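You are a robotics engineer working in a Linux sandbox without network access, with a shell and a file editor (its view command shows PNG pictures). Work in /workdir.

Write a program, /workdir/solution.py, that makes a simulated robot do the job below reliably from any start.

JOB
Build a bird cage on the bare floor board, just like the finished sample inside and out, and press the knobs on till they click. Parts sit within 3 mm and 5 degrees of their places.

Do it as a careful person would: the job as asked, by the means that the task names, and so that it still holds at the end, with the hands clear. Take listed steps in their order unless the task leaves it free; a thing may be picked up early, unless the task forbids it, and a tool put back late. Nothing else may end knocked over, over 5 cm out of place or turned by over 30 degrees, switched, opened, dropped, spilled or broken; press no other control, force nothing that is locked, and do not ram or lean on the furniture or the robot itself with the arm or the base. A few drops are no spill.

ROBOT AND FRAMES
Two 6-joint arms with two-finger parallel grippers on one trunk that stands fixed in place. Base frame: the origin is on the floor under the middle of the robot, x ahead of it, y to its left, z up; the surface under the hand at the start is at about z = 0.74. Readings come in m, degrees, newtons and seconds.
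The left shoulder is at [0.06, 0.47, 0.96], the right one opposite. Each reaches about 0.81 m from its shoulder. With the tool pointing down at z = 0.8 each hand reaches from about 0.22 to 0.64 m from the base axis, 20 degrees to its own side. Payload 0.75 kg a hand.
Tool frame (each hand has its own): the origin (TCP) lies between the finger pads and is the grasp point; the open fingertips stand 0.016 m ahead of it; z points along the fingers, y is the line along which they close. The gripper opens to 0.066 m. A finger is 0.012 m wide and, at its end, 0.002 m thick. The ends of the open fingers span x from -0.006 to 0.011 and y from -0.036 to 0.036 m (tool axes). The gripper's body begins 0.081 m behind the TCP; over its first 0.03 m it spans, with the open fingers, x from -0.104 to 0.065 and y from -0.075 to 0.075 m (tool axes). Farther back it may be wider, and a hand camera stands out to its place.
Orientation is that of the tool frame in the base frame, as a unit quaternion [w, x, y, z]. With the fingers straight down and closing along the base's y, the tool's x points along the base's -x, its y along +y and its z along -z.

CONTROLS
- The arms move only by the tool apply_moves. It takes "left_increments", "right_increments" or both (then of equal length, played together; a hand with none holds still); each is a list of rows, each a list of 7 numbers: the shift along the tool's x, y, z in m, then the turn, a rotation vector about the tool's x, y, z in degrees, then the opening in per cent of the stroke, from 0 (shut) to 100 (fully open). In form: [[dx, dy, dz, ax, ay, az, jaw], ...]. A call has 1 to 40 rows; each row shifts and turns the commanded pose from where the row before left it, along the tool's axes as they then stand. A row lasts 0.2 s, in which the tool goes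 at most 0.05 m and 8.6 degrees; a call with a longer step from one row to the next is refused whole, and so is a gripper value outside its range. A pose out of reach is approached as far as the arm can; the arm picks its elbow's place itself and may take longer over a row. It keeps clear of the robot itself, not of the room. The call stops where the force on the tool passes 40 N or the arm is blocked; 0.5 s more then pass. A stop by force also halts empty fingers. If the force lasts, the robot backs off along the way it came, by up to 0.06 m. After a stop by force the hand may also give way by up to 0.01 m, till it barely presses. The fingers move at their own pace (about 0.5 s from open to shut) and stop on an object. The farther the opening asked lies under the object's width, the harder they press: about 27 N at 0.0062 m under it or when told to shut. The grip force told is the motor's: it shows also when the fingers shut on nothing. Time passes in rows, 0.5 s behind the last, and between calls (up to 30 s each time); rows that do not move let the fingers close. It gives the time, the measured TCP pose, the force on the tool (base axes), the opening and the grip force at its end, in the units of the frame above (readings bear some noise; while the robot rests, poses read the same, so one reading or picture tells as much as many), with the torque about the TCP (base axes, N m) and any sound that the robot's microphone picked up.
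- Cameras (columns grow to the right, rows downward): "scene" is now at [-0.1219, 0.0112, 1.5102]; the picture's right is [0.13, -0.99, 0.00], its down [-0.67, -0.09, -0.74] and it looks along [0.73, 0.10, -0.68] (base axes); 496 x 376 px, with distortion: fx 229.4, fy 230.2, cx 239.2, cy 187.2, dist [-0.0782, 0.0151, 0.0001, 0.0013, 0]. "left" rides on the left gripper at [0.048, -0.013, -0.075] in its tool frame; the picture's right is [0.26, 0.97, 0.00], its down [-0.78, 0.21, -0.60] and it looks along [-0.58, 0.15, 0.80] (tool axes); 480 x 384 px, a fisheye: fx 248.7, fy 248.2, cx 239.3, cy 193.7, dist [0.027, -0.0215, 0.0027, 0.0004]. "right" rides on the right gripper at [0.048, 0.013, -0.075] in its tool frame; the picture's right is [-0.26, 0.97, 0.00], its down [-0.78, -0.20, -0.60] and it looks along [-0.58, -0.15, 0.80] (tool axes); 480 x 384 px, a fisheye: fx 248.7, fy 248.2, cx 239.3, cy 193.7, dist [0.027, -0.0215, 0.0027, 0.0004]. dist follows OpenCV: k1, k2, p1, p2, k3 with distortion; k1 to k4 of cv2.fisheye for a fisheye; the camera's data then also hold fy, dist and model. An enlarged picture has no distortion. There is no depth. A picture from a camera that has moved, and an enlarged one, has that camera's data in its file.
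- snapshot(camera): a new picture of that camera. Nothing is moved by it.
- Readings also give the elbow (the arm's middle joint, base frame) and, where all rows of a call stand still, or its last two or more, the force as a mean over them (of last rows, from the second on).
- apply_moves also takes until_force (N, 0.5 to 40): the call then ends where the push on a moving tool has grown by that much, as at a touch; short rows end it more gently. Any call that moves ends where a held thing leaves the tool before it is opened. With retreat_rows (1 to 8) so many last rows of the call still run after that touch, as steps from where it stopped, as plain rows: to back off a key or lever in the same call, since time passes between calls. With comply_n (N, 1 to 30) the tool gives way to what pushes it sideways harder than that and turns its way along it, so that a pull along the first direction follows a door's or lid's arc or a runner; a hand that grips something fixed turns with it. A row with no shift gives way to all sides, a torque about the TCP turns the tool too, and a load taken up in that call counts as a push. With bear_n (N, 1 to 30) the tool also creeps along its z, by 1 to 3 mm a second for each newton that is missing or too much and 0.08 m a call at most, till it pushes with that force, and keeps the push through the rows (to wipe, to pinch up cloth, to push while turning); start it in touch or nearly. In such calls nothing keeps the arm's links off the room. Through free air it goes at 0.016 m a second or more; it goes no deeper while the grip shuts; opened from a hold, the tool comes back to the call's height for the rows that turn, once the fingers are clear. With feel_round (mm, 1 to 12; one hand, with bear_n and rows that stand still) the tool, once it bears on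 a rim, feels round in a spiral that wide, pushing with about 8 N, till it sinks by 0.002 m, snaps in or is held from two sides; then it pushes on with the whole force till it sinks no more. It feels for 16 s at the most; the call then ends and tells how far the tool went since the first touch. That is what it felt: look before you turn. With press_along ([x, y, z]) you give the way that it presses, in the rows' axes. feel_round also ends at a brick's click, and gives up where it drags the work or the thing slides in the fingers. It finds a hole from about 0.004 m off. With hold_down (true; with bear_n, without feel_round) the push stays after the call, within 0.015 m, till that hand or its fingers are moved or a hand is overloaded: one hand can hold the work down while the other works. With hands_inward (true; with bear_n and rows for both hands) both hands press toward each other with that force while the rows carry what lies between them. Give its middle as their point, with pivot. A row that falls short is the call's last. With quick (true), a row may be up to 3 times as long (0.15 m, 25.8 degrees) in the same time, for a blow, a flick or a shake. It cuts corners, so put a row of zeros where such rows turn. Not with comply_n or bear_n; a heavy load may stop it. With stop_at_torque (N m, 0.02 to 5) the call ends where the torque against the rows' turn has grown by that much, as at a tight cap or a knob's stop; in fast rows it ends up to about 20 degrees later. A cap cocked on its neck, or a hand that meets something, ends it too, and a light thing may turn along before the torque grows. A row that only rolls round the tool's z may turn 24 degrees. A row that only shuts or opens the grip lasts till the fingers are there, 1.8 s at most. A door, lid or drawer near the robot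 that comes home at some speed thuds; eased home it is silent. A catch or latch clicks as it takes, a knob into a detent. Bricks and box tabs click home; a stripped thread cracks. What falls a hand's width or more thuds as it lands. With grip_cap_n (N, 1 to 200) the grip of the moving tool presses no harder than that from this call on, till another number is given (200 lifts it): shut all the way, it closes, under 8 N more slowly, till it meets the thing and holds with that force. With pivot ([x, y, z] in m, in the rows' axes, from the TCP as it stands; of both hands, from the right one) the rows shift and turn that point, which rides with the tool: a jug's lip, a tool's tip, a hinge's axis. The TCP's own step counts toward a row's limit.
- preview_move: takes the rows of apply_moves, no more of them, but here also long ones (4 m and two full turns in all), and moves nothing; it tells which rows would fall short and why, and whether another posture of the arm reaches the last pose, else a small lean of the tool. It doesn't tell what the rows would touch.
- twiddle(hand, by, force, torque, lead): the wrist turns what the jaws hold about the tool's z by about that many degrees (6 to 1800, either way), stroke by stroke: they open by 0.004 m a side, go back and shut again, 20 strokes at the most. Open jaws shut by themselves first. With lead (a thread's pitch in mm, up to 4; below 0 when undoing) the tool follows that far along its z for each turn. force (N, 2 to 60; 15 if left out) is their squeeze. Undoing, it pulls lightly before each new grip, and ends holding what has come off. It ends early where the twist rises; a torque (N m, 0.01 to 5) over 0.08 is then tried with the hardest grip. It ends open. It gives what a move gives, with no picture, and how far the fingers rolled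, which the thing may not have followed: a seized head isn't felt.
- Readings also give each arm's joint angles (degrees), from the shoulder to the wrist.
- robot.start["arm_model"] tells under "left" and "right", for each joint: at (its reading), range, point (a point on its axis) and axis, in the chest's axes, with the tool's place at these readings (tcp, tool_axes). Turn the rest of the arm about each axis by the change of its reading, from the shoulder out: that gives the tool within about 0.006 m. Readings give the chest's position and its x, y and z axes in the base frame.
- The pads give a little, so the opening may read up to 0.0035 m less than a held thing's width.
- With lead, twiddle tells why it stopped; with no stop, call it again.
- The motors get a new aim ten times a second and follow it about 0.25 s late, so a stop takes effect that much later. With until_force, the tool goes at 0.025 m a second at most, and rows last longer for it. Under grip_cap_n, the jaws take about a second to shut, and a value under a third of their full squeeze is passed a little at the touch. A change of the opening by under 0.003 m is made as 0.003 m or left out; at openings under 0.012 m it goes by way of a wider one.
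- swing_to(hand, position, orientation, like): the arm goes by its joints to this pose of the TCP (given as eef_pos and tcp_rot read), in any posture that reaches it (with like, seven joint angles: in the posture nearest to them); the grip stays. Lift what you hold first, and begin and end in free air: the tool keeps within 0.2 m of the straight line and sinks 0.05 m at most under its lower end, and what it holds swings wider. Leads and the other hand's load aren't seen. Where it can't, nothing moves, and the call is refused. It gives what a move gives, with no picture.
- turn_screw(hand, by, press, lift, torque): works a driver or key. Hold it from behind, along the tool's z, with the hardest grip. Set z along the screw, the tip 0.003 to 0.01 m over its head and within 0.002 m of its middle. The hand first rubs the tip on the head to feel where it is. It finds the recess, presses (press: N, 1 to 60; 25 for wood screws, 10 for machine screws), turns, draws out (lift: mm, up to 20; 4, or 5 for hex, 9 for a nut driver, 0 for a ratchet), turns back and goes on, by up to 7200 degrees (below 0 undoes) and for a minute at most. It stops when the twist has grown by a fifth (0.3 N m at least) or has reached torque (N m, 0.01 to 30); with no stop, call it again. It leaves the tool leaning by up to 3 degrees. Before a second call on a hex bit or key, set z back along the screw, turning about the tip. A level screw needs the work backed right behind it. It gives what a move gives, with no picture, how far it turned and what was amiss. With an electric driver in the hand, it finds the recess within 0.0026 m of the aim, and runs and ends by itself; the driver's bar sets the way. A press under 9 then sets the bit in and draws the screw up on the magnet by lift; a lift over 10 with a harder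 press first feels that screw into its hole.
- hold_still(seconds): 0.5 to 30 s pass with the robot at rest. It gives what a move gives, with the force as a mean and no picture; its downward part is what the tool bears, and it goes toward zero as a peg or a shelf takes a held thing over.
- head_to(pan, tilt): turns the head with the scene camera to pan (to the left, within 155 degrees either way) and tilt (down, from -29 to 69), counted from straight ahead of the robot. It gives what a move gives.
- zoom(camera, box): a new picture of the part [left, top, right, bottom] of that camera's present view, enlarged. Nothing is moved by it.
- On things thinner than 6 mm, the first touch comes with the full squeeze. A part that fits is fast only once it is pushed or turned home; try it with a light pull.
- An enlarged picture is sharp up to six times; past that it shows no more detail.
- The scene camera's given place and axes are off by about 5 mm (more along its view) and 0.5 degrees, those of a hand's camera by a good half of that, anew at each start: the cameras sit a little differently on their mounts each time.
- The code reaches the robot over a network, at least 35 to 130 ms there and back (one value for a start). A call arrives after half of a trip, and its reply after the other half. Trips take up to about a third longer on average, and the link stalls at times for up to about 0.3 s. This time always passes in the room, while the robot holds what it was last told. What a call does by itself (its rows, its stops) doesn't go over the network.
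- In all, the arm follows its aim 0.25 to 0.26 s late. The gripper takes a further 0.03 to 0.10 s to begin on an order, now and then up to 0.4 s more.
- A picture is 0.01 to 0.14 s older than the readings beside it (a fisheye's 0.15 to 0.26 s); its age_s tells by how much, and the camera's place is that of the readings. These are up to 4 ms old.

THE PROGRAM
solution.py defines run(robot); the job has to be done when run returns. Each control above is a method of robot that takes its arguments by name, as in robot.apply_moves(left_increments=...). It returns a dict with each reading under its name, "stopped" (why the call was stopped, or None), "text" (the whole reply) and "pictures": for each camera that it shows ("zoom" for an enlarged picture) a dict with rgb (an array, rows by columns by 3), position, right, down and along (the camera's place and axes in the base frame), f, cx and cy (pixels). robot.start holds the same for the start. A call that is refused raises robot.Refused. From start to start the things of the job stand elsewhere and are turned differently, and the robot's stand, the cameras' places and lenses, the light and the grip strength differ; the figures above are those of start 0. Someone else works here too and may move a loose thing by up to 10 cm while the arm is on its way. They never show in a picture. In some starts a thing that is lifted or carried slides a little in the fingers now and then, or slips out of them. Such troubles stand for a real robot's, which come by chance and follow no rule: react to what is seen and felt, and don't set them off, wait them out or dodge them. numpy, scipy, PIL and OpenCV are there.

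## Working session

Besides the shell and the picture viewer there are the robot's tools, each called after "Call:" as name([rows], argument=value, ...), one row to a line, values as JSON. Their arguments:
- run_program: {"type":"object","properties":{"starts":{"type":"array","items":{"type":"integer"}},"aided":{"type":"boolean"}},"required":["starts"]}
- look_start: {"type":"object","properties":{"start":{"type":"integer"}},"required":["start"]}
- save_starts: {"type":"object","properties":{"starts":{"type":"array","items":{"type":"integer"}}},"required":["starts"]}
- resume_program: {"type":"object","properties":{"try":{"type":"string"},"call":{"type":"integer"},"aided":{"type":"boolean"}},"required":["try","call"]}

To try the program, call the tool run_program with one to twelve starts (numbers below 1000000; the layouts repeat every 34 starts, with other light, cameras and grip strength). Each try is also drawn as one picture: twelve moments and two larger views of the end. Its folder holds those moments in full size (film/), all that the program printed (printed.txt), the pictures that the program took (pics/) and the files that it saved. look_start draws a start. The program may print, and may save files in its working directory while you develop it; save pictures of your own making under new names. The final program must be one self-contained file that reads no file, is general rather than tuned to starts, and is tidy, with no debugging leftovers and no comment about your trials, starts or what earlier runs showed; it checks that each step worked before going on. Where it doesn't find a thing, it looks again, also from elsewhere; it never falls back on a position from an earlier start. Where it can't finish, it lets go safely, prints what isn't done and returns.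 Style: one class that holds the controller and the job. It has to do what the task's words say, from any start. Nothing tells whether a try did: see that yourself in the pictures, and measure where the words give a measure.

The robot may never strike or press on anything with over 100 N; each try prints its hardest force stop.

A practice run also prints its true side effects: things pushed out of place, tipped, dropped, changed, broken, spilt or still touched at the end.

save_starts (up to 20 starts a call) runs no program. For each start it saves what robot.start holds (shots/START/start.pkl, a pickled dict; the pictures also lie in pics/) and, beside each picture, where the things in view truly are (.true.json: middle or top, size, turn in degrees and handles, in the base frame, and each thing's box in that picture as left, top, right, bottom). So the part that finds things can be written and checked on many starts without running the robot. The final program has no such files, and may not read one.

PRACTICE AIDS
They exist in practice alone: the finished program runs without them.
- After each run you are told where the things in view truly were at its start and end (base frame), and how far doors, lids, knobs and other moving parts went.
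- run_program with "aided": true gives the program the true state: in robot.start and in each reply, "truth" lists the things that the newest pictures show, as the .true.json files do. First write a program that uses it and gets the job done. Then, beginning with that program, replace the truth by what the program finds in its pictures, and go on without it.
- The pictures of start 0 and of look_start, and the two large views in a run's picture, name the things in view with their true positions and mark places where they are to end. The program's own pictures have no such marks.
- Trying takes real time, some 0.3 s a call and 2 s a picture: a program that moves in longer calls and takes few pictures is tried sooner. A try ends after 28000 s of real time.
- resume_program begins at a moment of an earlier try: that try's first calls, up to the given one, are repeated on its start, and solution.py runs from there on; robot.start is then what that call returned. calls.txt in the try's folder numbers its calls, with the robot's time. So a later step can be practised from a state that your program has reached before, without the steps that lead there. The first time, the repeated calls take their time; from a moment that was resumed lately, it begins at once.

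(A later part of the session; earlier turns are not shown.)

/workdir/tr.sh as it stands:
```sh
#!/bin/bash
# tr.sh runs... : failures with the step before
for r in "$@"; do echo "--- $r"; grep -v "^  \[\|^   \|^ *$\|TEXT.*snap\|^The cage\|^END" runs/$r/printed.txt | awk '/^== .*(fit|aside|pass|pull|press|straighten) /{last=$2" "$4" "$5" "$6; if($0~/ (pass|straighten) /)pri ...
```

Call:
run_program(starts=[170,171,173,174,175,176,177,178,181,184,185,154])

```text
start 170: the program ran to its end; ended at 1417 s after 896 calls; force stops 0; side effects: cage knob0 is still touched; picture: runs/036_start170/film.png
truly, at the start (base frame, m): cage floor board middle [0.523, 0.126, 0.75], turned 91.0 degrees; cage post middle [0.352, -0.177, 0.84], turned -89.0 degrees; cage post middle [0.353, -0.227, 0.84], turned -89.0 degrees; cage post middle [0.354, -0.277, 0.84], turned -89.0 degrees; cage post middle [0.355, -0.327, 0.84], turned -89.0 degrees; short cage wall middle [0.458, 0.393, 0.822], turned -68.0 degrees; short cage wall middle [0.523, 0.42, 0.822], turned -68.0 degrees; cage door wall middle [0.587, 0.446, 0.822], turned -68.0 degrees; long cage wall middle [0.652, 0.472, 0.822], turned -68.0 degrees; bird perch middle [0.351, -0.127, 0.788], turned -89.0 degrees; seed cup middle [0.439, -0.093, 0.756], turned -95.0 degrees; cage roof middle [0.523, -0.326, 0.76], turned 77.0 degrees; corner knob middle [0.281, 0.193, 0.75], turned -108.0 degrees; corner knob middle [0.262, -0.024, 0.75], turned -94.0 degrees; corner knob middle [0.373, 0.426, 0.75], turned 6.0 degrees; corner knob middle [0.289, -0.181, 0.75], turned -85.0 degrees
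truly, at the end (base frame, m): cage floor board middle [0.408, 0.073, 0.75], turned 89.0 degrees; cage post middle [0.468, 0.181, 0.84], turned -1.0 degrees; cage post middle [0.466, -0.035, 0.84], turned 89.0 degrees; cage post middle [0.332, 0.182, 0.84], turned 88.0 degrees; cage post middle [0.329, -0.034, 0.84], turned -1.0 degrees; short cage wall middle [0.397, -0.035, 0.834], turned 179.0 degrees; short cage wall middle [0.4, 0.181, 0.834], turned 0.0 degrees; cage door wall middle [0.467, 0.073, 0.834], turned -91.0 degrees; long cage wall middle [0.331, 0.073, 0.834], turned -91.0 degrees; bird perch middle [0.398, 0.028, 0.788], turned -90.0 degrees; seed cup middle [0.4, 0.126, 0.762], turned 11.0 degrees; cage roof middle [0.398, 0.074, 0.931], turned 89.0 degrees; corner knob middle [0.47, 0.184, 0.967], turned 149.0 degrees; corner knob middle [0.332, 0.182, 0.932], turned -149.0 degrees; corner knob middle [0.329, -0.034, 0.932], turned -162.0 degrees; corner knob middle [0.466, -0.035, 0.932], turned -102.0 degrees
 wall rack 0.78 424
the knob 3 can't be brought to its place
   audit board 0.77 2959
   audit post rack 0.91 399
   audit wall rack 0.79 424
the knob 3 can't be brought to its place
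   audit board 0.77 2957
   audit post rack 0.91 399
   audit wall rack 0.79 424
the knob 3 can't be brought to its place
   audit board 0.77 2959
   audit post rack 0.91 399
   audit wall rack 0.78 424
the knob 3 can't be brought to its place
   audit board 0.77 2959
   audit post rack 0.91 399
   audit wall rack 0.78 424
the knob 3 can't be brought to its place
there is no spot to lay the knob 3 down
there is no spot to lay the knob 3 down
Not done: a knob isn't in its place
END 14 clicked 3 fails 13 cpu 302

start 171: the program ran to its end; ended at 1226 s after 812 calls; force stops 0; side effects: none; picture: runs/036_start171/film.png
truly, at the start (base frame, m): cage floor board middle [0.508, -0.02, 0.75], turned -100.0 degrees; cage post middle [0.332, -0.259, 0.84], turned -88.0 degrees; cage post middle [0.334, -0.308, 0.84], turned -88.0 degrees; cage post middle [0.335, -0.358, 0.84], turned -88.0 degrees; cage post middle [0.337, -0.408, 0.84], turned -88.0 degrees; short cage wall middle [0.297, 0.321, 0.822], turned -85.0 degrees; short cage wall middle [0.367, 0.327, 0.822], turned -85.0 degrees; cage door wall middle [0.437, 0.333, 0.822], turned -85.0 degrees; long cage wall middle [0.506, 0.338, 0.822], turned -85.0 degrees; bird perch middle [0.33, -0.209, 0.788], turned -88.0 degrees; seed cup middle [0.311, -0.033, 0.756], turned 176.0 degrees; cage roof middle [0.562, -0.377, 0.76], turned 87.0 degrees; corner knob middle [0.47, 0.188, 0.75], turned 84.0 degrees; corner knob middle [0.298, -0.124, 0.75], turned 135.0 degrees; corner knob middle [0.416, -0.201, 0.75], turned 96.0 degrees; corner knob middle [0.289, 0.088, 0.75], turned -138.0 degrees
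truly, at the end (base frame, m): cage floor board middle [0.346, 0.049, 0.75], turned -105.0 degrees; cage post middle [0.317, 0.168, 0.84], turned 76.0 degrees; cage post middle [0.449, 0.133, 0.84], turned 75.0 degrees; cage post middle [0.261, -0.041, 0.84], turned -105.0 degrees; cage post middle [0.392, -0.076, 0.84], turned -14.0 degrees; short cage wall middle [0.383, 0.15, 0.834], turned -15.0 degrees; short cage wall middle [0.327, -0.059, 0.834], turned -15.0 degrees; cage door wall middle [0.289, 0.064, 0.834], turned -105.0 degrees; long cage wall middle [0.421, 0.029, 0.834], turned 75.0 degrees; bird perch middle [0.367, 0.09, 0.788], turned -105.0 degrees; seed cup middle [0.341, -0.003, 0.762], turned -176.0 degrees; cage roof middle [0.354, 0.046, 0.93], turned 75.0 degrees; corner knob middle [0.449, 0.133, 0.932], turned 61.0 degrees; corner knob middle [0.392, -0.076, 0.932], turned -48.0 degrees; corner knob middle [0.261, -0.041, 0.932], turned 165.0 degrees; corner knob middle [0.317, 0.168, 0.932], turned 75.0 degrees
erch 1/postR:0.62/13 all 0.51 strain 2.1 moved [0. 0. 0.] [0. 0. 0.] 0.4s
   plug off -6.2 [-0.42  0.51  9.58] [ 0.25 -0.83  0.19] tool [-0.12 -0.16  0.45]
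  [373@794] match scene+left+right ok knob 3:0.60/321 board:0.34/82 perch 1/postR:0.71/32 all 0.56 strain 4.7 moved [-0.18 -0.45  2.45] [ 0.3   0.16 -0.01] 0.4s
   audit board 0.8 3426
   audit post rack 0.97 327
   audit wall rack 0.76 463
== @797 press knob 3
  [374@802] match scene+right ok knob 3:0.35/152 board:0.33/101 perch 1/postR:0.70/24 all 0.57 strain 3.2 moved [ 0.    0.12 -0.03] [-0.07 -0.01  0.05] 0.3s
  TEXT 808 heard: snap
   press 22 [ 0.2   0.79 -0.23] [1.8, 3.1, 16.4]
The cage is built.
END 15 clicked 4 fails 0 cpu 261

start 173: the program ran to its end; ended at 1299 s after 851 calls; force stops 0; side effects: none; picture: runs/036_start173/film.png
truly, at the start (base frame, m): cage floor board middle [0.511, 0.162, 0.75], turned -9.0 degrees; cage post middle [0.386, -0.104, 0.84], turned -95.0 degrees; cage post middle [0.382, -0.154, 0.84], turned -95.0 degrees; cage post middle [0.378, -0.204, 0.84], turned -95.0 degrees; cage post middle [0.373, -0.254, 0.84], turned -95.0 degrees; short cage wall middle [0.34, 0.39, 0.822], turned -88.0 degrees; short cage wall middle [0.41, 0.393, 0.822], turned -88.0 degrees; cage door wall middle [0.48, 0.396, 0.822], turned -88.0 degrees; long cage wall middle [0.55, 0.399, 0.822], turned -88.0 degrees; bird perch middle [0.391, -0.055, 0.788], turned -95.0 degrees; seed cup middle [0.285, -0.257, 0.756], turned 159.0 degrees; cage roof middle [0.581, -0.228, 0.76], turned 165.0 degrees; corner knob middle [0.283, 0.312, 0.75], turned 125.0 degrees; corner knob middle [0.299, 0.178, 0.75], turned 37.0 degrees; corner knob middle [0.313, 0.13, 0.75], turned -94.0 degrees; corner knob middle [0.326, 0.24, 0.75], turned 34.0 degrees
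truly, at the end (base frame, m): cage floor board middle [0.373, 0.12, 0.75], turned 1.0 degrees; cage post middle [0.48, 0.199, 0.84], turned 1.0 degrees; cage post middle [0.266, 0.06, 0.84], turned 0.0 degrees; cage post middle [0.482, 0.063, 0.84], turned -179.0 degrees; cage post middle [0.264, 0.196, 0.84], turned -89.0 degrees; short cage wall middle [0.481, 0.131, 0.834], turned 91.0 degrees; short cage wall middle [0.265, 0.127, 0.834], turned -89.0 degrees; cage door wall middle [0.374, 0.061, 0.834], turned 1.0 degrees; long cage wall middle [0.373, 0.197, 0.834], turned 1.0 degrees; bird perch middle [0.328, 0.129, 0.788], turned 1.0 degrees; seed cup middle [0.426, 0.13, 0.762], turned -37.0 degrees; cage roof middle [0.373, 0.129, 0.931], turned -179.0 degrees; corner knob middle [0.48, 0.199, 0.932], turned 56.0 degrees; corner knob middle [0.266, 0.06, 0.932], turned -154.0 degrees; corner knob middle [0.264, 0.196, 0.932], turned -163.0 degrees; corner knob middle [0.483, 0.063, 0.932], turned 173.0 degrees
ostR:0.00/0 all 0.58 strain 4.2 moved [-0.31 -0.06 -0.03] [ 0.02  0.24 -0.02] 0.4s
   plug off -6.5 [ 0.2  -0.82  9.43] [-0.05  0.17 -0.2 ] tool [ 0.66 -0.48  0.45]
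  [394@833] match left+right ok knob 1:0.87/246 board:0.00/0 perch 1/postR:0.00/0 all 0.72 strain 4.9 moved [-0.01 -0.01  2.21] [-0.01 -0.01 -0.  ] 0.4s
   audit board 0.82 2275
   audit post rack 0.99 421
   audit wall rack 0.78 101
== @836 press knob 1
  [395@841] match scene+left ok knob 1:0.98/124 board:0.91/32 perch 1/postR:0.00/0 all 0.79 strain 3.5 moved [ 0.35 -0.14 -0.07] [ 0.05  0.24 -0.06] 0.3s
  TEXT 847 heard: snap
   press 22 [ 0.46 -0.45 -0.54] [0.1, -0.4, 13.8]
The cage is built.
END 15 clicked 4 fails 2 cpu 296

start 174: the program ran to its end; ended at 1390 s after 872 calls; force stops 0; side effects: none; picture: runs/036_start174/film.png
truly, at the start (base frame, m): cage floor board middle [0.573, 0.055, 0.75], turned -10.0 degrees; cage post middle [0.345, -0.129, 0.84], turned -88.0 degrees; cage post middle [0.347, -0.179, 0.84], turned -88.0 degrees; cage post middle [0.349, -0.229, 0.84], turned -88.0 degrees; cage post middle [0.351, -0.279, 0.84], turned -88.0 degrees; short cage wall middle [0.491, 0.38, 0.822], turned -87.0 degrees; short cage wall middle [0.561, 0.384, 0.822], turned -87.0 degrees; cage door wall middle [0.63, 0.387, 0.822], turned -87.0 degrees; long cage wall middle [0.7, 0.39, 0.822], turned -87.0 degrees; bird perch middle [0.343, -0.079, 0.788], turned -88.0 degrees; seed cup middle [0.45, -0.419, 0.756], turned 116.0 degrees; cage roof middle [0.56, -0.192, 0.76], turned -177.0 degrees; corner knob middle [0.421, 0.295, 0.75], turned 26.0 degrees; corner knob middle [0.545, 0.242, 0.75], turned 44.0 degrees; corner knob middle [0.376, 0.204, 0.75], turned -15.0 degrees; corner knob middle [0.599, 0.211, 0.75], turned 27.0 degrees
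truly, at the end (base frame, m): cage floor board middle [0.418, 0.065, 0.75], turned -1.0 degrees; cage post middle [0.527, 0.141, 0.84], turned -1.0 degrees; cage post middle [0.311, 0.144, 0.84], turned 90.0 degrees; cage post middle [0.525, 0.005, 0.84], turned 92.0 degrees; cage post middle [0.309, 0.007, 0.84], turned -1.0 degrees; short cage wall middle [0.526, 0.073, 0.834], turned 89.0 degrees; short cage wall middle [0.31, 0.076, 0.834], turned -91.0 degrees; cage door wall middle [0.417, 0.006, 0.834], turned -1.0 degrees; long cage wall middle [0.419, 0.142, 0.834], turned -1.0 degrees; bird perch middle [0.373, 0.074, 0.788], turned 0.0 degrees; seed cup middle [0.47, 0.073, 0.762], turned -96.0 degrees; cage roof middle [0.418, 0.074, 0.931], turned 179.0 degrees; corner knob middle [0.527, 0.141, 0.932], turned 71.0 degrees; corner knob middle [0.309, 0.007, 0.932], turned -168.0 degrees; corner knob middle [0.311, 0.144, 0.932], turned -132.0 degrees; corner knob middle [0.525, 0.005, 0.932], turned 90.0 degrees
ostR:0.54/45 all 0.74 strain 3.5 moved [ 0.48 -0.08  0.49] [ 0.1  -0.32  0.02] 0.5s
   plug off -7.8 [1.33 0.63 8.17] [ 0.18  0.11 -0.16] tool [ 0.48 -1.29 -0.85]
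  [511@854] match scene+left+right ok knob 1:0.97/268 board:0.61/82 perch 1/postR:0.00/0 all 0.79 strain 5.7 moved [0.69 0.13 1.82] [-0.23  0.1   0.11] 0.6s
   audit board 0.83 2644
   audit post rack 0.89 441
   audit wall rack 0.8 543
== @857 press knob 1
  [512@862] match scene+right ok knob 1:0.92/132 board:0.76/26 perch 1/postR:0.00/0 all 0.73 strain 2.0 moved [-0.08 -0.5   0.04] [-0.19  0.05 -0.22] 0.3s
  TEXT 868 heard: snap
   press 22 [0.96 1.14 0.17] [-2.9, -3.1, 15.0]
The cage is built.
END 15 clicked 4 fails 0 cpu 359

start 175: the program ran to its end; ended at 1343 s after 900 calls; force stops 0; side effects: none; picture: runs/036_start175/film.png
truly, at the start (base frame, m): cage floor board middle [0.478, -0.083, 0.75], turned -88.0 degrees; cage post middle [0.324, -0.339, 0.84], turned -96.0 degrees; cage post middle [0.319, -0.389, 0.84], turned -96.0 degrees; cage post middle [0.314, -0.439, 0.84], turned -96.0 degrees; cage post middle [0.309, -0.488, 0.84], turned -96.0 degrees; short cage wall middle [0.42, 0.226, 0.822], turned -84.0 degrees; short cage wall middle [0.489, 0.233, 0.822], turned -84.0 degrees; cage door wall middle [0.559, 0.24, 0.822], turned -84.0 degrees; long cage wall middle [0.629, 0.247, 0.822], turned -84.0 degrees; bird perch middle [0.329, -0.289, 0.788], turned -96.0 degrees; seed cup middle [0.445, -0.408, 0.756], turned 150.0 degrees; cage roof middle [0.601, -0.403, 0.76], turned -91.0 degrees; corner knob middle [0.336, 0.008, 0.75], turned 119.0 degrees; corner knob middle [0.28, 0.109, 0.75], turned 152.0 degrees; corner knob middle [0.305, -0.101, 0.75], turned -80.0 degrees; corner knob middle [0.642, -0.1, 0.75], turned -47.0 degrees
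truly, at the end (base frame, m): cage floor board middle [0.366, -0.018, 0.75], turned -104.0 degrees; cage post middle [0.468, 0.068, 0.84], turned 76.0 degrees; cage post middle [0.336, 0.102, 0.841], turned -15.0 degrees; cage post middle [0.282, -0.107, 0.84], turned -104.0 degrees; cage post middle [0.414, -0.141, 0.841], turned -16.0 degrees; short cage wall middle [0.402, 0.085, 0.834], turned -14.0 degrees; short cage wall middle [0.348, -0.124, 0.834], turned -15.0 degrees; cage door wall middle [0.309, -0.003, 0.834], turned -105.0 degrees; long cage wall middle [0.441, -0.036, 0.834], turned -104.0 degrees; bird perch middle [0.386, 0.024, 0.788], turned 75.0 degrees; seed cup middle [0.362, -0.07, 0.762], turned -175.0 degrees; cage roof middle [0.374, -0.02, 0.931], turned -104.0 degrees; corner knob middle [0.336, 0.102, 0.932], turned 35.0 degrees; corner knob middle [0.468, 0.068, 0.932], turned 95.0 degrees; corner knob middle [0.282, -0.107, 0.932], turned 180.0 degrees; corner knob middle [0.414, -0.141, 0.932], turned -32.0 degrees
/101 all 0.74 strain 3.4 moved [-0.26 -0.03 -0.12] [-0.23  0.06 -0.06] 0.5s
   plug off -6.2 [-0.51 -0.41  9.73] [ 0.19 -0.21 -0.23] tool [0.1  0.19 0.7 ]
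  [429@883] match scene+left+right ok knob 4:0.84/277 board:0.86/95 perch 1/postR:0.76/101 all 0.76 strain 4.9 moved [0.48 0.01 2.07] [-0.02  0.09 -0.08] 0.5s
   audit board 0.81 3029
   audit post rack 0.96 248
   audit wall rack 0.78 367
== @886 press knob 4
  [430@891] match scene+left ok knob 4:0.97/146 board:0.72/348 perch 1/postR:0.75/160 all 0.77 strain 3.8 moved [ 0.06 -0.11  0.02] [-0.04  0.12  0.02] 0.5s
  TEXT 896 heard: snap
   press 22 [ 0.51 -1.47 -0.62] [-0.8, -0.2, 19.1]
The cage is built.
END 15 clicked 4 fails 0 cpu 309

start 176: the program ran to its end; ended at 1502 s after 1038 calls; force stops 0; side effects: none; picture: runs/036_start176/film.png
truly, at the start (base frame, m): cage floor board middle [0.562, 0.059, 0.75], turned -61.0 degrees; cage post middle [0.367, -0.203, 0.84], turned -93.0 degrees; cage post middle [0.364, -0.253, 0.84], turned -93.0 degrees; cage post middle [0.361, -0.303, 0.84], turned -93.0 degrees; cage post middle [0.359, -0.353, 0.84], turned -93.0 degrees; short cage wall middle [0.421, 0.426, 0.822], turned -111.0 degrees; short cage wall middle [0.486, 0.401, 0.822], turned -111.0 degrees; cage door wall middle [0.551, 0.375, 0.822], turned -111.0 degrees; long cage wall middle [0.617, 0.349, 0.822], turned -111.0 degrees; bird perch middle [0.369, -0.153, 0.788], turned -93.0 degrees; seed cup middle [0.376, -0.024, 0.756], turned 23.0 degrees; cage roof middle [0.655, -0.38, 0.76], turned 111.0 degrees; corner knob middle [0.306, -0.052, 0.75], turned 169.0 degrees; corner knob middle [0.49, -0.178, 0.75], turned 143.0 degrees; corner knob middle [0.391, 0.152, 0.75], turned -95.0 degrees; corner knob middle [0.36, 0.219, 0.75], turned -127.0 degrees
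truly, at the end (base frame, m): cage floor board middle [0.428, 0.017, 0.75], turned -45.0 degrees; cage post middle [0.405, 0.147, 0.84], turned 45.0 degrees; cage post middle [0.559, -0.005, 0.84], turned 45.0 degrees; cage post middle [0.31, 0.051, 0.84], turned -45.0 degrees; cage post middle [0.463, -0.101, 0.841], turned -134.0 degrees; short cage wall middle [0.357, 0.099, 0.834], turned 45.0 degrees; short cage wall middle [0.511, -0.053, 0.834], turned -135.0 degrees; cage door wall middle [0.387, -0.026, 0.834], turned 135.0 degrees; long cage wall middle [0.483, 0.071, 0.834], turned 135.0 degrees; bird perch middle [0.402, 0.055, 0.788], turned -45.0 degrees; seed cup middle [0.471, -0.014, 0.762], turned 71.0 degrees; cage roof middle [0.434, 0.023, 0.931], turned 135.0 degrees; corner knob middle [0.559, -0.005, 0.932], turned -139.0 degrees; corner knob middle [0.463, -0.101, 0.932], turned -75.0 degrees; corner knob middle [0.31, 0.051, 0.932], turned -138.0 degrees; corner knob middle [0.405, 0.147, 0.932], turned 57.0 degrees
38 all 0.60 strain 4.3 moved [-0.05  0.18  0.55] [0.95 0.25 0.16] 0.6s
   plug off -8.8 [-0.03  0.62  7.03] [-0.06 -0.83  0.08] tool [-0.45 -0.47 -2.09]
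  [408@1023] match scene+left+right ok knob 4:0.86/280 board:0.87/124 perch 1/postR:0.62/71 all 0.65 strain 4.6 moved [-0.34  0.43  1.62] [-0.08 -0.36 -0.08] 0.6s
   audit board 0.82 3200
   audit post rack 0.92 377
   audit wall rack 0.88 326
== @1026 press knob 4
  [409@1031] match scene+right ok knob 4:0.85/144 board:0.90/160 perch 1/postR:0.76/22 all 0.84 strain 3.7 moved [ 0.14 -0.25  0.06] [-0.11 -0.01  0.03] 0.4s
  TEXT 1034 heard: snap
   press 22 [1.12 0.93 0.48] [0.3, 2.0, 16.6]
The cage is built.
END 15 clicked 4 fails 2 cpu 305

start 177: the program ran to its end; ended at 1307 s after 854 calls; force stops 0; side effects: none; picture: runs/036_start177/film.png
truly, at the start (base frame, m): cage floor board middle [0.526, 0.108, 0.75], turned -6.0 degrees; cage post middle [0.413, -0.106, 0.84], turned -89.0 degrees; cage post middle [0.414, -0.156, 0.84], turned -89.0 degrees; cage post middle [0.415, -0.206, 0.84], turned -89.0 degrees; cage post middle [0.415, -0.256, 0.84], turned -89.0 degrees; short cage wall middle [0.362, 0.391, 0.822], turned -91.0 degrees; short cage wall middle [0.432, 0.39, 0.822], turned -91.0 degrees; cage door wall middle [0.502, 0.389, 0.822], turned -91.0 degrees; long cage wall middle [0.572, 0.389, 0.822], turned -91.0 degrees; bird perch middle [0.413, -0.056, 0.788], turned -89.0 degrees; seed cup middle [0.318, 0.031, 0.756], turned 64.0 degrees; cage roof middle [0.649, -0.135, 0.76], turned 167.0 degrees; corner knob middle [0.698, 0.253, 0.75], turned -30.0 degrees; corner knob middle [0.319, 0.093, 0.75], turned 74.0 degrees; corner knob middle [0.332, 0.231, 0.75], turned 4.0 degrees; corner knob middle [0.341, -0.154, 0.75], turned -34.0 degrees
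truly, at the end (base frame, m): cage floor board middle [0.416, 0.078, 0.75], turned 0.0 degrees; cage post middle [0.525, 0.154, 0.84], turned -90.0 degrees; cage post middle [0.307, 0.02, 0.84], turned -1.0 degrees; cage post middle [0.524, 0.018, 0.84], turned -91.0 degrees; cage post middle [0.308, 0.155, 0.84], turned -91.0 degrees; short cage wall middle [0.525, 0.085, 0.834], turned 89.0 degrees; short cage wall middle [0.308, 0.087, 0.834], turned -91.0 degrees; cage door wall middle [0.416, 0.018, 0.834], turned 179.0 degrees; long cage wall middle [0.417, 0.154, 0.834], turned 0.0 degrees; bird perch middle [0.371, 0.087, 0.788], turned 0.0 degrees; seed cup middle [0.468, 0.086, 0.762], turned 119.0 degrees; cage roof middle [0.416, 0.087, 0.931], turned 179.0 degrees; corner knob middle [0.308, 0.155, 0.932], turned -140.0 degrees; corner knob middle [0.307, 0.02, 0.932], turned -166.0 degrees; corner knob middle [0.525, 0.154, 0.932], turned -39.0 degrees; corner knob middle [0.524, 0.018, 0.932], turned -89.0 degrees
h 1/postR:0.00/0 all 0.72 strain 3.5 moved [0.25 0.14 0.19] [ 0.11 -0.51  0.12] 0.4s
   plug off -7.7 [-1.   -0.11  8.19] [ 0.09 -0.27  0.02] tool [-0.33 -0.39 -0.85]
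  [401@839] match left+right ok knob 4:0.69/246 board:0.00/0 perch 1/postR:0.00/0 all 0.64 strain 5.1 moved [0.25 0.05 2.05] [-0.08 -0.13  0.01] 0.4s
   audit board 0.8 1605
   audit post rack 0.99 412
   audit wall rack 0.74 188
== @842 press knob 4
  [402@847] match scene+left ok knob 4:0.98/139 board:0.79/53 perch 1/postR:0.86/110 all 0.87 strain 3.4 moved [-0.01 -0.16  0.11] [ 0.28 -0.15  0.13] 0.4s
  TEXT 850 heard: snap
   press 22 [ 1.76 -0.91 -0.55] [2.6, -1.8, 21.1]
The cage is built.
END 15 clicked 4 fails 2 cpu 287

start 178: the program ran to its end; ended at 1263 s after 872 calls; force stops 0; side effects: none; picture: runs/036_start178/film.png
truly, at the start (base frame, m): cage floor board middle [0.495, -0.002, 0.75], turned -92.0 degrees; cage post middle [0.331, -0.351, 0.84], turned -89.0 degrees; cage post middle [0.332, -0.401, 0.84], turned -89.0 degrees; cage post middle [0.333, -0.451, 0.84], turned -89.0 degrees; cage post middle [0.334, -0.501, 0.84], turned -89.0 degrees; short cage wall middle [0.328, 0.266, 0.822], turned -86.0 degrees; short cage wall middle [0.398, 0.271, 0.822], turned -86.0 degrees; cage door wall middle [0.468, 0.275, 0.822], turned -86.0 degrees; long cage wall middle [0.538, 0.28, 0.822], turned -86.0 degrees; bird perch middle [0.33, -0.301, 0.788], turned -89.0 degrees; seed cup middle [0.273, -0.153, 0.756], turned -13.0 degrees; cage roof middle [0.569, -0.39, 0.76], turned 157.0 degrees; corner knob middle [0.34, 0.138, 0.75], turned 65.0 degrees; corner knob middle [0.503, -0.172, 0.75], turned -137.0 degrees; corner knob middle [0.302, 0.054, 0.75], turned -45.0 degrees; corner knob middle [0.419, -0.229, 0.75], turned -169.0 degrees
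truly, at the end (base frame, m): cage floor board middle [0.359, 0.013, 0.75], turned -2.0 degrees; cage post middle [0.469, 0.087, 0.84], turned 88.0 degrees; cage post middle [0.254, 0.094, 0.84], turned -2.0 degrees; cage post middle [0.249, -0.042, 0.841], turned -92.0 degrees; cage post middle [0.465, -0.049, 0.84], turned -2.0 degrees; short cage wall middle [0.467, 0.02, 0.834], turned 88.0 degrees; short cage wall middle [0.252, 0.025, 0.834], turned -92.0 degrees; cage door wall middle [0.357, -0.045, 0.834], turned -2.0 degrees; long cage wall middle [0.362, 0.091, 0.834], turned -2.0 degrees; bird perch middle [0.314, 0.023, 0.788], turned -2.0 degrees; seed cup middle [0.411, 0.02, 0.762], turned -75.0 degrees; cage roof middle [0.359, 0.023, 0.931], turned 178.0 degrees; corner knob middle [0.254, 0.094, 0.932], turned -134.0 degrees; corner knob middle [0.249, -0.042, 0.932], turned 175.0 degrees; corner knob middle [0.47, 0.087, 0.932], turned 103.0 degrees; corner knob middle [0.465, -0.049, 0.932], turned -67.0 degrees
1/18 all 0.78 strain 2.8 moved [ 0.04 -0.06 -0.03] [ 0.14  0.12 -0.03] 0.7s
   plug off -6.9 [-1.57  0.61  9.01] [ 0.42  0.09 -0.08] tool [-1.59  0.39  0.03]
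  [361@856] match scene+left+right ok knob 4:0.98/271 board:0.83/93 perch 1/postR:0.82/154 all 0.81 strain 4.6 moved [-0.61  0.29  2.26] [ 0.08 -0.13  0.01] 0.8s
   audit board 0.86 1540
   audit post rack 0.97 147
   audit wall rack 0.82 460
== @859 press knob 4
  [362@864] match scene+left ok knob 4:0.98/134 board:0.68/158 perch 1/postR:0.78/89 all 0.84 strain 2.0 moved [-0.07  0.02 -0.  ] [0.13 0.02 0.01] 0.4s
  TEXT 868 heard: snap
   press 22 [-0.16 -0.5  -0.95] [0.6, 1.5, 17.1]
The cage is built.
END 15 clicked 4 fails 0 cpu 252

start 181: the program ran to its end; ended at 1289 s after 842 calls; force stops 0; side effects: none; picture: runs/036_start181/film.png
truly, at the start (base frame, m): cage floor board middle [0.553, 0.139, 0.75], turned 90.0 degrees; cage post middle [0.392, -0.193, 0.84], turned -100.0 degrees; cage post middle [0.383, -0.242, 0.84], turned -100.0 degrees; cage post middle [0.374, -0.292, 0.84], turned -100.0 degrees; cage post middle [0.365, -0.341, 0.84], turned -100.0 degrees; short cage wall middle [0.389, 0.368, 0.822], turned -67.0 degrees; short cage wall middle [0.453, 0.396, 0.822], turned -67.0 degrees; cage door wall middle [0.517, 0.424, 0.822], turned -67.0 degrees; long cage wall middle [0.582, 0.451, 0.822], turned -67.0 degrees; bird perch middle [0.401, -0.144, 0.788], turned -100.0 degrees; seed cup middle [0.329, 0.166, 0.756], turned 64.0 degrees; cage roof middle [0.626, -0.175, 0.76], turned 90.0 degrees; corner knob middle [0.356, 0.251, 0.75], turned 63.0 degrees; corner knob middle [0.457, -0.038, 0.75], turned 144.0 degrees; corner knob middle [0.371, 0.021, 0.75], turned 7.0 degrees; corner knob middle [0.304, 0.315, 0.75], turned -117.0 degrees
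truly, at the end (base frame, m): cage floor board middle [0.376, 0.048, 0.75], turned 74.0 degrees; cage post middle [0.463, 0.135, 0.84], turned -16.0 degrees; cage post middle [0.272, -0.034, 0.84], turned 164.0 degrees; cage post middle [0.332, 0.173, 0.84], turned 164.0 degrees; cage post middle [0.403, -0.072, 0.84], turned -106.0 degrees; short cage wall middle [0.337, -0.054, 0.834], turned 164.0 degrees; short cage wall middle [0.398, 0.154, 0.834], turned -16.0 degrees; cage door wall middle [0.433, 0.031, 0.834], turned 74.0 degrees; long cage wall middle [0.302, 0.069, 0.834], turned -106.0 degrees; bird perch middle [0.354, 0.007, 0.788], turned -106.0 degrees; seed cup middle [0.383, 0.1, 0.762], turned 58.0 degrees; cage roof middle [0.367, 0.05, 0.93], turned 74.0 degrees; corner knob middle [0.332, 0.173, 0.932], turned 43.0 degrees; corner knob middle [0.272, -0.034, 0.932], turned 134.0 degrees; corner knob middle [0.403, -0.072, 0.932], turned -57.0 degrees; corner knob middle [0.463, 0.135, 0.932], turned 57.0 degrees
80/12 all 0.66 strain 4.0 moved [-0.04 -0.   -0.12] [ 0.24 -0.18  0.04] 0.4s
   plug off -7.1 [-1.55  0.01  8.75] [0.15 0.4  0.5 ] tool [ 0.94  0.71 -0.19]
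  [388@826] match scene+left+right ok knob 3:0.89/284 board:0.75/133 perch 1/postR:0.00/0 all 0.77 strain 4.9 moved [-0.36 -0.3   2.2 ] [-0.02  0.07  0.18] 0.6s
   audit board 0.79 3333
   audit post rack 0.99 390
   audit wall rack 0.82 420
== @829 press knob 3
  [389@834] match scene+left ok knob 3:0.96/139 board:0.70/129 perch 1/postR:0.00/0 all 0.82 strain 5.3 moved [-0.21 -0.06  0.02] [ 0.22 -0.04  0.12] 0.4s
  TEXT 838 heard: snap
   press 22 [ 1.97 -1.62 -0.51] [1.1, -1.2, 17.0]
The cage is built.
END 15 clicked 4 fails 0 cpu 300

start 184: the program ran to its end; ended at 1247 s after 811 calls; force stops 0; side effects: none; picture: runs/036_start184/film.png
truly, at the start (base frame, m): cage floor board middle [0.468, 0.063, 0.75], turned -88.0 degrees; cage post middle [0.357, -0.253, 0.84], turned -80.0 degrees; cage post middle [0.365, -0.302, 0.84], turned -80.0 degrees; cage post middle [0.374, -0.352, 0.84], turned -80.0 degrees; cage post middle [0.382, -0.401, 0.84], turned -80.0 degrees; short cage wall middle [0.326, 0.391, 0.822], turned -91.0 degrees; short cage wall middle [0.396, 0.39, 0.822], turned -91.0 degrees; cage door wall middle [0.466, 0.39, 0.822], turned -91.0 degrees; long cage wall middle [0.536, 0.389, 0.822], turned -91.0 degrees; bird perch middle [0.348, -0.204, 0.788], turned -80.0 degrees; seed cup middle [0.611, 0.018, 0.756], turned -24.0 degrees; cage roof middle [0.57, -0.236, 0.76], turned -99.0 degrees; corner knob middle [0.385, 0.229, 0.75], turned 134.0 degrees; corner knob middle [0.272, 0.309, 0.75], turned -53.0 degrees; corner knob middle [0.285, 0.159, 0.75], turned -165.0 degrees; corner knob middle [0.327, 0.025, 0.75], turned -170.0 degrees
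truly, at the end (base frame, m): cage floor board middle [0.37, -0.018, 0.75], turned -105.0 degrees; cage post middle [0.472, 0.066, 0.84], turned 74.0 degrees; cage post middle [0.341, 0.102, 0.84], turned -17.0 degrees; cage post middle [0.284, -0.107, 0.841], turned -105.0 degrees; cage post middle [0.415, -0.143, 0.84], turned -15.0 degrees; short cage wall middle [0.349, -0.125, 0.834], turned 165.0 degrees; short cage wall middle [0.407, 0.084, 0.834], turned -15.0 degrees; cage door wall middle [0.312, -0.002, 0.834], turned -105.0 degrees; long cage wall middle [0.444, -0.038, 0.834], turned -105.0 degrees; bird perch middle [0.39, 0.023, 0.788], turned 75.0 degrees; seed cup middle [0.365, -0.071, 0.762], turned -13.0 degrees; cage roof middle [0.378, -0.021, 0.931], turned -105.0 degrees; corner knob middle [0.341, 0.102, 0.932], turned 132.0 degrees; corner knob middle [0.472, 0.066, 0.932], turned 62.0 degrees; corner knob middle [0.284, -0.106, 0.932], turned 161.0 degrees; corner knob middle [0.415, -0.143, 0.932], turned 111.0 degrees
81 all 0.73 strain 3.0 moved [-0.16 -0.06  0.  ] [ 0.2   0.6  -0.01] 0.7s
   plug off -7.6 [-1.28 -0.15  8.19] [-0.28  0.65 -0.06] tool [-0.9  0.3 -0.7]
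  [379@795] match scene+left+right ok knob 2:0.97/263 board:0.91/91 perch 1/postR:0.70/199 all 0.75 strain 4.5 moved [ 0.06 -0.09  1.94] [-0.08 -0.08  0.04] 0.8s
   audit board 0.78 2592
   audit post rack 0.98 316
   audit wall rack 0.76 189
== @798 press knob 2
  [380@803] match scene+right ok knob 2:0.95/143 board:0.85/368 perch 1/postR:0.77/176 all 0.78 strain 2.3 moved [ 0.01  0.02 -0.  ] [-0.1   0.14  0.05] 0.6s
  TEXT 807 heard: snap
   press 22 [ 0.65  0.97 -0.51] [1.4, 1.7, 20.4]
The cage is built.
END 15 clicked 4 fails 0 cpu 274

start 185: the program ran to its end; ended at 1360 s after 883 calls; force stops 0; side effects: none; picture: runs/036_start185/film.png
truly, at the start (base frame, m): cage floor board middle [0.551, 0.019, 0.75], turned -167.0 degrees; cage post middle [0.36, -0.216, 0.84], turned -77.0 degrees; cage post middle [0.372, -0.265, 0.84], turned -77.0 degrees; cage post middle [0.383, -0.314, 0.84], turned -77.0 degrees; cage post middle [0.395, -0.362, 0.84], turned -77.0 degrees; short cage wall middle [0.399, 0.386, 0.822], turned -91.0 degrees; short cage wall middle [0.469, 0.384, 0.822], turned -91.0 degrees; cage door wall middle [0.539, 0.383, 0.822], turned -91.0 degrees; long cage wall middle [0.608, 0.381, 0.822], turned -91.0 degrees; bird perch middle [0.349, -0.168, 0.788], turned -77.0 degrees; seed cup middle [0.345, -0.03, 0.756], turned -41.0 degrees; cage roof middle [0.622, -0.307, 0.76], turned -128.0 degrees; corner knob middle [0.375, 0.039, 0.75], turned 170.0 degrees; corner knob middle [0.565, 0.203, 0.75], turned -171.0 degrees; corner knob middle [0.507, 0.188, 0.75], turned -71.0 degrees; corner knob middle [0.443, 0.176, 0.75], turned 179.0 degrees
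truly, at the end (base frame, m): cage floor board middle [0.412, 0.025, 0.75], turned 78.0 degrees; cage post middle [0.36, 0.147, 0.84], turned 78.0 degrees; cage post middle [0.447, -0.093, 0.84], turned -12.0 degrees; cage post middle [0.314, -0.064, 0.84], turned -102.0 degrees; cage post middle [0.493, 0.118, 0.84], turned 78.0 degrees; short cage wall middle [0.426, 0.133, 0.834], turned -12.0 degrees; short cage wall middle [0.381, -0.078, 0.834], turned 168.0 degrees; cage door wall middle [0.47, 0.013, 0.834], turned -102.0 degrees; long cage wall middle [0.337, 0.042, 0.834], turned -102.0 degrees; bird perch middle [0.394, -0.017, 0.788], turned -102.0 degrees; seed cup middle [0.415, 0.077, 0.762], turned -86.0 degrees; cage roof middle [0.404, 0.027, 0.93], turned -102.0 degrees; corner knob middle [0.36, 0.147, 0.932], turned 114.0 degrees; corner knob middle [0.314, -0.064, 0.932], turned 178.0 degrees; corner knob middle [0.447, -0.093, 0.932], turned 164.0 degrees; corner knob middle [0.493, 0.118, 0.932], turned 51.0 degrees
/54 all 0.60 strain 2.7 moved [0.09 0.19 0.13] [-0.09 -0.15  0.1 ] 0.4s
   plug off -6.6 [-0.83 -0.17  9.35] [-0.13 -0.29  0.25] tool [-0.61  0.68  0.34]
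  [381@868] match scene+left+right ok knob 1:0.91/273 board:0.93/161 perch 1/postR:0.59/111 all 0.64 strain 4.9 moved [-0.01  0.22  2.18] [-0.09 -0.06  0.11] 0.6s
   audit board 0.88 2028
   audit post rack 0.98 353
   audit wall rack 0.79 58
== @871 press knob 1
  [382@876] match scene+right ok knob 1:0.98/147 board:0.89/81 perch 1/postR:0.76/113 all 0.74 strain 2.4 moved [-0.19  0.05  0.03] [-0.06  0.12 -0.01] 0.4s
  TEXT 879 heard: snap
   press 22 [ 0.28  0.53 -1.38] [3.8, 3.6, 20.5]
The cage is built.
END 15 clicked 4 fails 0 cpu 281

start 154: the program ran to its end; ended at 1344 s after 842 calls; force stops 0; side effects: none; picture: runs/036_start154/film.png
truly, at the start (base frame, m): cage floor board middle [0.546, 0.041, 0.75], turned -138.0 degrees; cage post middle [0.398, -0.239, 0.84], turned -94.0 degrees; cage post middle [0.395, -0.289, 0.84], turned -94.0 degrees; cage post middle [0.392, -0.339, 0.84], turned -94.0 degrees; cage post middle [0.389, -0.389, 0.84], turned -94.0 degrees; short cage wall middle [0.361, 0.378, 0.822], turned -94.0 degrees; short cage wall middle [0.431, 0.373, 0.822], turned -94.0 degrees; cage door wall middle [0.501, 0.369, 0.822], turned -94.0 degrees; long cage wall middle [0.571, 0.364, 0.822], turned -94.0 degrees; bird perch middle [0.401, -0.189, 0.788], turned -94.0 degrees; seed cup middle [0.318, -0.277, 0.756], turned -75.0 degrees; cage roof middle [0.631, -0.315, 0.76], turned -178.0 degrees; corner knob middle [0.491, 0.234, 0.75], turned -178.0 degrees; corner knob middle [0.357, -0.008, 0.75], turned 135.0 degrees; corner knob middle [0.337, 0.188, 0.75], turned 80.0 degrees; corner knob middle [0.432, 0.258, 0.75], turned 87.0 degrees
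truly, at the end (base frame, m): cage floor board middle [0.408, 0.0, 0.75], turned 76.0 degrees; cage post middle [0.36, 0.123, 0.84], turned 77.0 degrees; cage post middle [0.439, -0.119, 0.84], turned -14.0 degrees; cage post middle [0.307, -0.087, 0.84], turned -104.0 degrees; cage post middle [0.492, 0.09, 0.84], turned 76.0 degrees; short cage wall middle [0.373, -0.103, 0.834], turned -14.0 degrees; short cage wall middle [0.426, 0.107, 0.834], turned -14.0 degrees; cage door wall middle [0.465, -0.014, 0.834], turned -104.0 degrees; long cage wall middle [0.333, 0.018, 0.834], turned -104.0 degrees; bird perch middle [0.388, -0.042, 0.788], turned -104.0 degrees; seed cup middle [0.412, 0.053, 0.762], turned 13.0 degrees; cage roof middle [0.399, 0.002, 0.931], turned -104.0 degrees; corner knob middle [0.492, 0.09, 0.932], turned 80.0 degrees; corner knob middle [0.439, -0.119, 0.932], turned -35.0 degrees; corner knob middle [0.36, 0.123, 0.932], turned 58.0 degrees; corner knob middle [0.307, -0.087, 0.932], turned 178.0 degrees
0.57/18 all 0.69 strain 2.1 moved [-0.03 -0.28 -0.04] [-0.26  0.18  0.11] 0.4s
   plug off -6.9 [-0.62 -0.62  9.03] [-0.36 -0.26  0.35] tool [-0.03  0.27 -0.01]
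  [390@825] match scene+left+right ok knob 4:0.89/279 board:0.69/46 perch 1/postR:0.64/42 all 0.71 strain 4.6 moved [0.38 0.27 2.02] [-0.97  0.34  0.08] 0.5s
   audit board 0.79 3064
   audit post rack 0.92 338
   audit wall rack 0.76 337
== @828 press knob 4
  [391@833] match scene+left ok knob 4:0.97/138 board:0.60/146 perch 1/postR:0.44/24 all 0.75 strain 2.3 moved [ 0.02 -0.05  0.01] [0.42 0.02 0.01] 0.4s
  TEXT 838 heard: snap
   press 22 [ 0.23 -0.25 -0.96] [5.3, -5.3, 20.1]
The cage is built.
END 15 clicked 4 fails 2 cpu 291
```

```bash
cd /workdir; N=14 ./tr.sh 036_start170 036_start173 036_start176 036_start177 036_start154; grep -v "audit" runs/036_start170/printed.txt | grep -v '^ *$' | awk '/fit knob 3/{f=1} f' | cut -c1-175 | head -50
```

```text
--- 036_start170
@80 aside knob 3 => the knob 3 has moved
@91 aside knob 3 => the knob 3 has moved
@823 fit knob 3 => the knob 3 isn't where it was
@832 fit knob 3 => the knob 3 isn't where it was
@841 fit knob 3 => the knob 3 isn't where it was
@851 fit knob 3 => the knob 3 isn't seen in the fingers
@871 fit knob 3 => the knob 3 has slid in the fingers
@871 fit knob 3 => the knob 3 can't be brought to its place
@871 fit knob 3 => there is no spot to lay the knob 3 down
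@871 fit knob 3 => Not done: a knob isn't in its place
--- 036_start173
@111 aside knob 1 => the knob 1 isn't where it was
@121 fit cup right => the cup isn't where it was
@121 fit cup right => == @159 [59] fallen cup [432.95 128.32 764.  ] up [ 0. -0.  1.]
--- 036_start176
@75 aside knob 3 => the knob 3 isn't where it was
@363 fit short wall => the short wall 1 doesn't go into its grooves
    == @693 t=951 pass short wall 2/wallR left cost 4.6 tilt 20 to [308.98  62.01 994.71]
--- 036_start177
@42 aside knob 3 => the knob 3 isn't where it was
@806 fit knob 4 => Traceback (most recent call last):
@806 fit knob 4 =>   File "solution.py", line 2515, in traced
@806 fit knob 4 =>   File "solution.py", line 2396, in next_step
@806 fit knob 4 =>   File "solution.py", line 2552, in fit_part
@806 fit knob 4 =>   File "solution.py", line 2159, in fit_part
@806 fit knob 4 =>   File "solution.py", line 2032, in sight
@806 fit knob 4 =>   File "solution.py", line 2490, in match
@806 fit knob 4 =>   File "solution.py", line 1329, in match
@806 fit knob 4 =>   File "solution.py", line 655, in fit
@806 fit knob 4 =>   File "solution.py", line 613, in best_guess
@806 fit knob 4 => numpy.linalg.LinAlgError: SVD did not converge
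@806 fit knob 4 => SVD did not converge
--- 036_start154
@76 pull board left => the board isn't where it was
@101 fit cup right => the cup isn't where it was
@101 fit cup right => == @135 [53] fallen cup [414.07  48.86 764.  ] up [-0. -0.  1.]
== @823 t=1263 fit knob 3 left cost 3.1 tilt 10 to [468.24 180.14 918.  ]
  [349@826] best_of left knob 3 n=8 worth 0.00 at [345.78 408.17 750.5 ] -134 0.4s
  [350@826] best_of left knob 3 n=32 worth 0.00 at [345.78 408.17 750.5 ] -134 1.5s
the knob 3 isn't where it was
  [351@831] best_of scene knob 3 n=0 worth 0.00 at [345.78 408.17 750.5 ] -134 0.0s
  [352@831] best_of scene knob 3 n=0 worth 0.00 at [345.78 408.17 750.5 ] -134 0.0s
  [353@831] best_of scene knob 3 n=32 worth 5.07 at [345.66 408.79 750.5 ] -120 0.7s
  [354@832] match scene ok knob 3:0.76/35 all 0.64 strain 0.4 moved [-0.18 -1.43  0.  ] [-0.   -0.   -1.72] 0.0s
== @832 t=1282 fit knob 3 left cost 3.4 tilt 20 to [468.25 180.21 918.  ]
  [355@835] best_of left knob 3 n=8 worth 0.00 at [345.21 407.66 750.5 ] -118 0.4s
  [356@835] best_of left knob 3 n=32 worth 0.00 at [345.21 407.66 750.5 ] -118 1.4s
the knob 3 isn't where it was
  [357@840] best_of scene knob 3 n=0 worth 0.00 at [345.21 407.66 750.5 ] -118 0.0s
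  [358@840] best_of scene knob 3 n=0 worth 0.00 at [345.21 407.66 750.5 ] -118 0.0s
  [359@840] best_of scene knob 3 n=32 worth 5.63 at [345.12 408.84 750.5 ] 163 0.7s
  [360@841] match scene ok knob 3:0.79/35 all 0.67 strain 0.3 moved [ 0.17 -1.2  -0.  ] [ 0.   -0.   -0.51] 0.0s
== @841 t=1302 fit knob 3 left cost 4.0 tilt 40 to [468.23 180.27 918.  ]
  [361@844] best_of left knob 3 n=8 worth 0.00 at [345.21 407.73 750.5 ] 158 0.4s
  [362@844] best_of left knob 3 n=32 worth 13.23 at [358.6  421.73 750.5 ] 134 1.7s
  [363@845] match left BAD knob 3:0.17/176 all 0.16 strain 0.6 moved [0. 0. 0.] [0. 0. 0.] 0.0s
the knob 3 isn't where it was
  [364@850] best_of scene knob 3 n=0 worth 0.00 at [358.6  421.73 750.5 ] 134 0.0s
  [365@850] best_of scene knob 3 n=0 worth 0.00 at [358.6  421.73 750.5 ] 134 0.0s
  [366@850] best_of scene knob 3 n=32 worth 5.07 at [345.87 408.34 750.5 ] -146 0.7s
  [367@851] match scene ok knob 3:0.76/35 all 0.64 strain 0.4 moved [-1.1  -0.07  0.  ] [0.   0.   3.05] 0.0s
== @851 t=1320 fit knob 3 left cost 3.5 tilt 0 to [468.3  180.25 918.  ]
  [368@855] best_of scene+left knob 3 n=8 worth 0.00 at [345.23 407.71 750.5 ] -146 0.5s
  [369@855] best_of left knob 3 n=32 worth 0.00 at [345.23 407.71 750.5 ] -146 1.5s
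  [370@855] best_of scene knob 3 n=32 worth 5.07 at [346.02 408.46 750.5 ] -142 0.7s
  [371@856] match scene ok knob 3:0.86/19 all 0.66 strain 0.0 moved [0.08 0.05 0.  ] [-0.   -0.   -0.24] 0.0s
   jaws @858 0 -> 19.9
  [372@864] match scene+left+right BAD knob 3:0.09/325 board:0.50/47 perch 1/postR:0.62/13 all 0.50 strain 3.1 moved [0. 0. 0.] [0. 0. 0.] 0.4s
  [373@864] match scene+left+right BAD knob 3:0.09/326 all 0.09 strain 0.8 moved [0. 0. 0.] [0. 0. 0.] 0.1s
  [374@864] match scene+left+right BAD knob 3:0.09/294 board:0.50/47 perch 1/postR:0.62/13 all 0.50 strain 3.0 moved [0. 0. 0.] [0. 0. 0.] 0.4s
  [375@864] match scene+left+right BAD knob 3:0.03/342 all 0.03 strain 0.7 moved [0. 0. 0.] [0. 0. 0.] 0.1s
  [376@864] match scene+left+right BAD knob 3:0.03/345 board:0.52/47 perch 1/postR:0.62/13 all 0.48 strain 2.8 moved [0. 0. 0.] [0. 0. 0.] 0.4s
  [377@864] match scene+left+right BAD knob 3:0.01/351 all 0.01 strain 0.3 moved [0. 0. 0.] [0. 0. 0.] 0.1s
  [378@864] match scene+left+right BAD knob 3:0.01/356 board:0.52/47 perch 1/postR:0.62/13 all 0.46 strain 2.6 moved [0. 0. 0.] [0. 0. 0.] 0.4s
  [379@864] match scene+left+right BAD knob 3:0.01/354 all 0.01 strain 0.2 moved [0. 0. 0.] [0. 0. 0.] 0.1s
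  [380@864] match scene+left+right BAD knob 3:0.00/353 board:0.52/47 perch 1/postR:0.62/13 all 0.49 strain 2.6 moved [0. 0. 0.] [0. 0. 0.] 0.4s
  [381@864] match scene+left+right BAD knob 3:0.25/282 all 0.24 strain 1.9 moved [0. 0. 0.] [0. 0. 0.] 0.1s
  [382@864] match scene+left+right BAD knob 3:0.09/312 board:0.52/47 perch 1/postR:0.62/13 all 0.49 strain 2.7 moved [0. 0. 0.] [0. 0. 0.] 0.4s
  [383@864] match scene+left+right BAD knob 3:0.14/334 all 0.14 strain 2.6 moved [0. 0. 0.] [0. 0. 0.] 0.1s
  [384@864] match scene+left+right BAD knob 3:0.04/348 board:0.52/47 perch 1/postR:0.62/13 all 0.48 strain 2.8 moved [0. 0. 0.] [0. 0. 0.] 0.4s
  [385@864] match scene+left+right BAD knob 3:0.23/256 all 0.23 strain 2.6 moved [0. 0. 0.] [0. 0. 0.] 0.1s
  [386@864] match scene+left+right BAD knob 3:0.12/257 board:0.52/47 perch 1/postR:0.62/13 all 0.52 strain 2.7 moved [0. 0. 0.] [0. 0. 0.] 0.4s
  [387@864] match scene+left+right BAD knob 3:0.21/375 all 0.21 strain 2.7 moved [0. 0. 0.] [0. 0. 0.] 0.1s
  [388@864] match scene+left+right BAD knob 3:0.08/380 board:0.52/47 perch 1/postR:0.62/13 all 0.47 strain 2.9 moved [0. 0. 0.] [0. 0. 0.] 0.4s
  [389@864] match scene+left+right BAD knob 3:0.20/277 all 0.19 strain 2.1 moved [0. 0. 0.] [0. 0. 0.] 0.1s
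  [390@864] match scene+left+right BAD knob 3:0.11/279 board:0.52/47 perch 1/postR:0.62/13 all 0.51 strain 3.0 moved [0. 0. 0.] [0. 0. 0.] 0.4s
```

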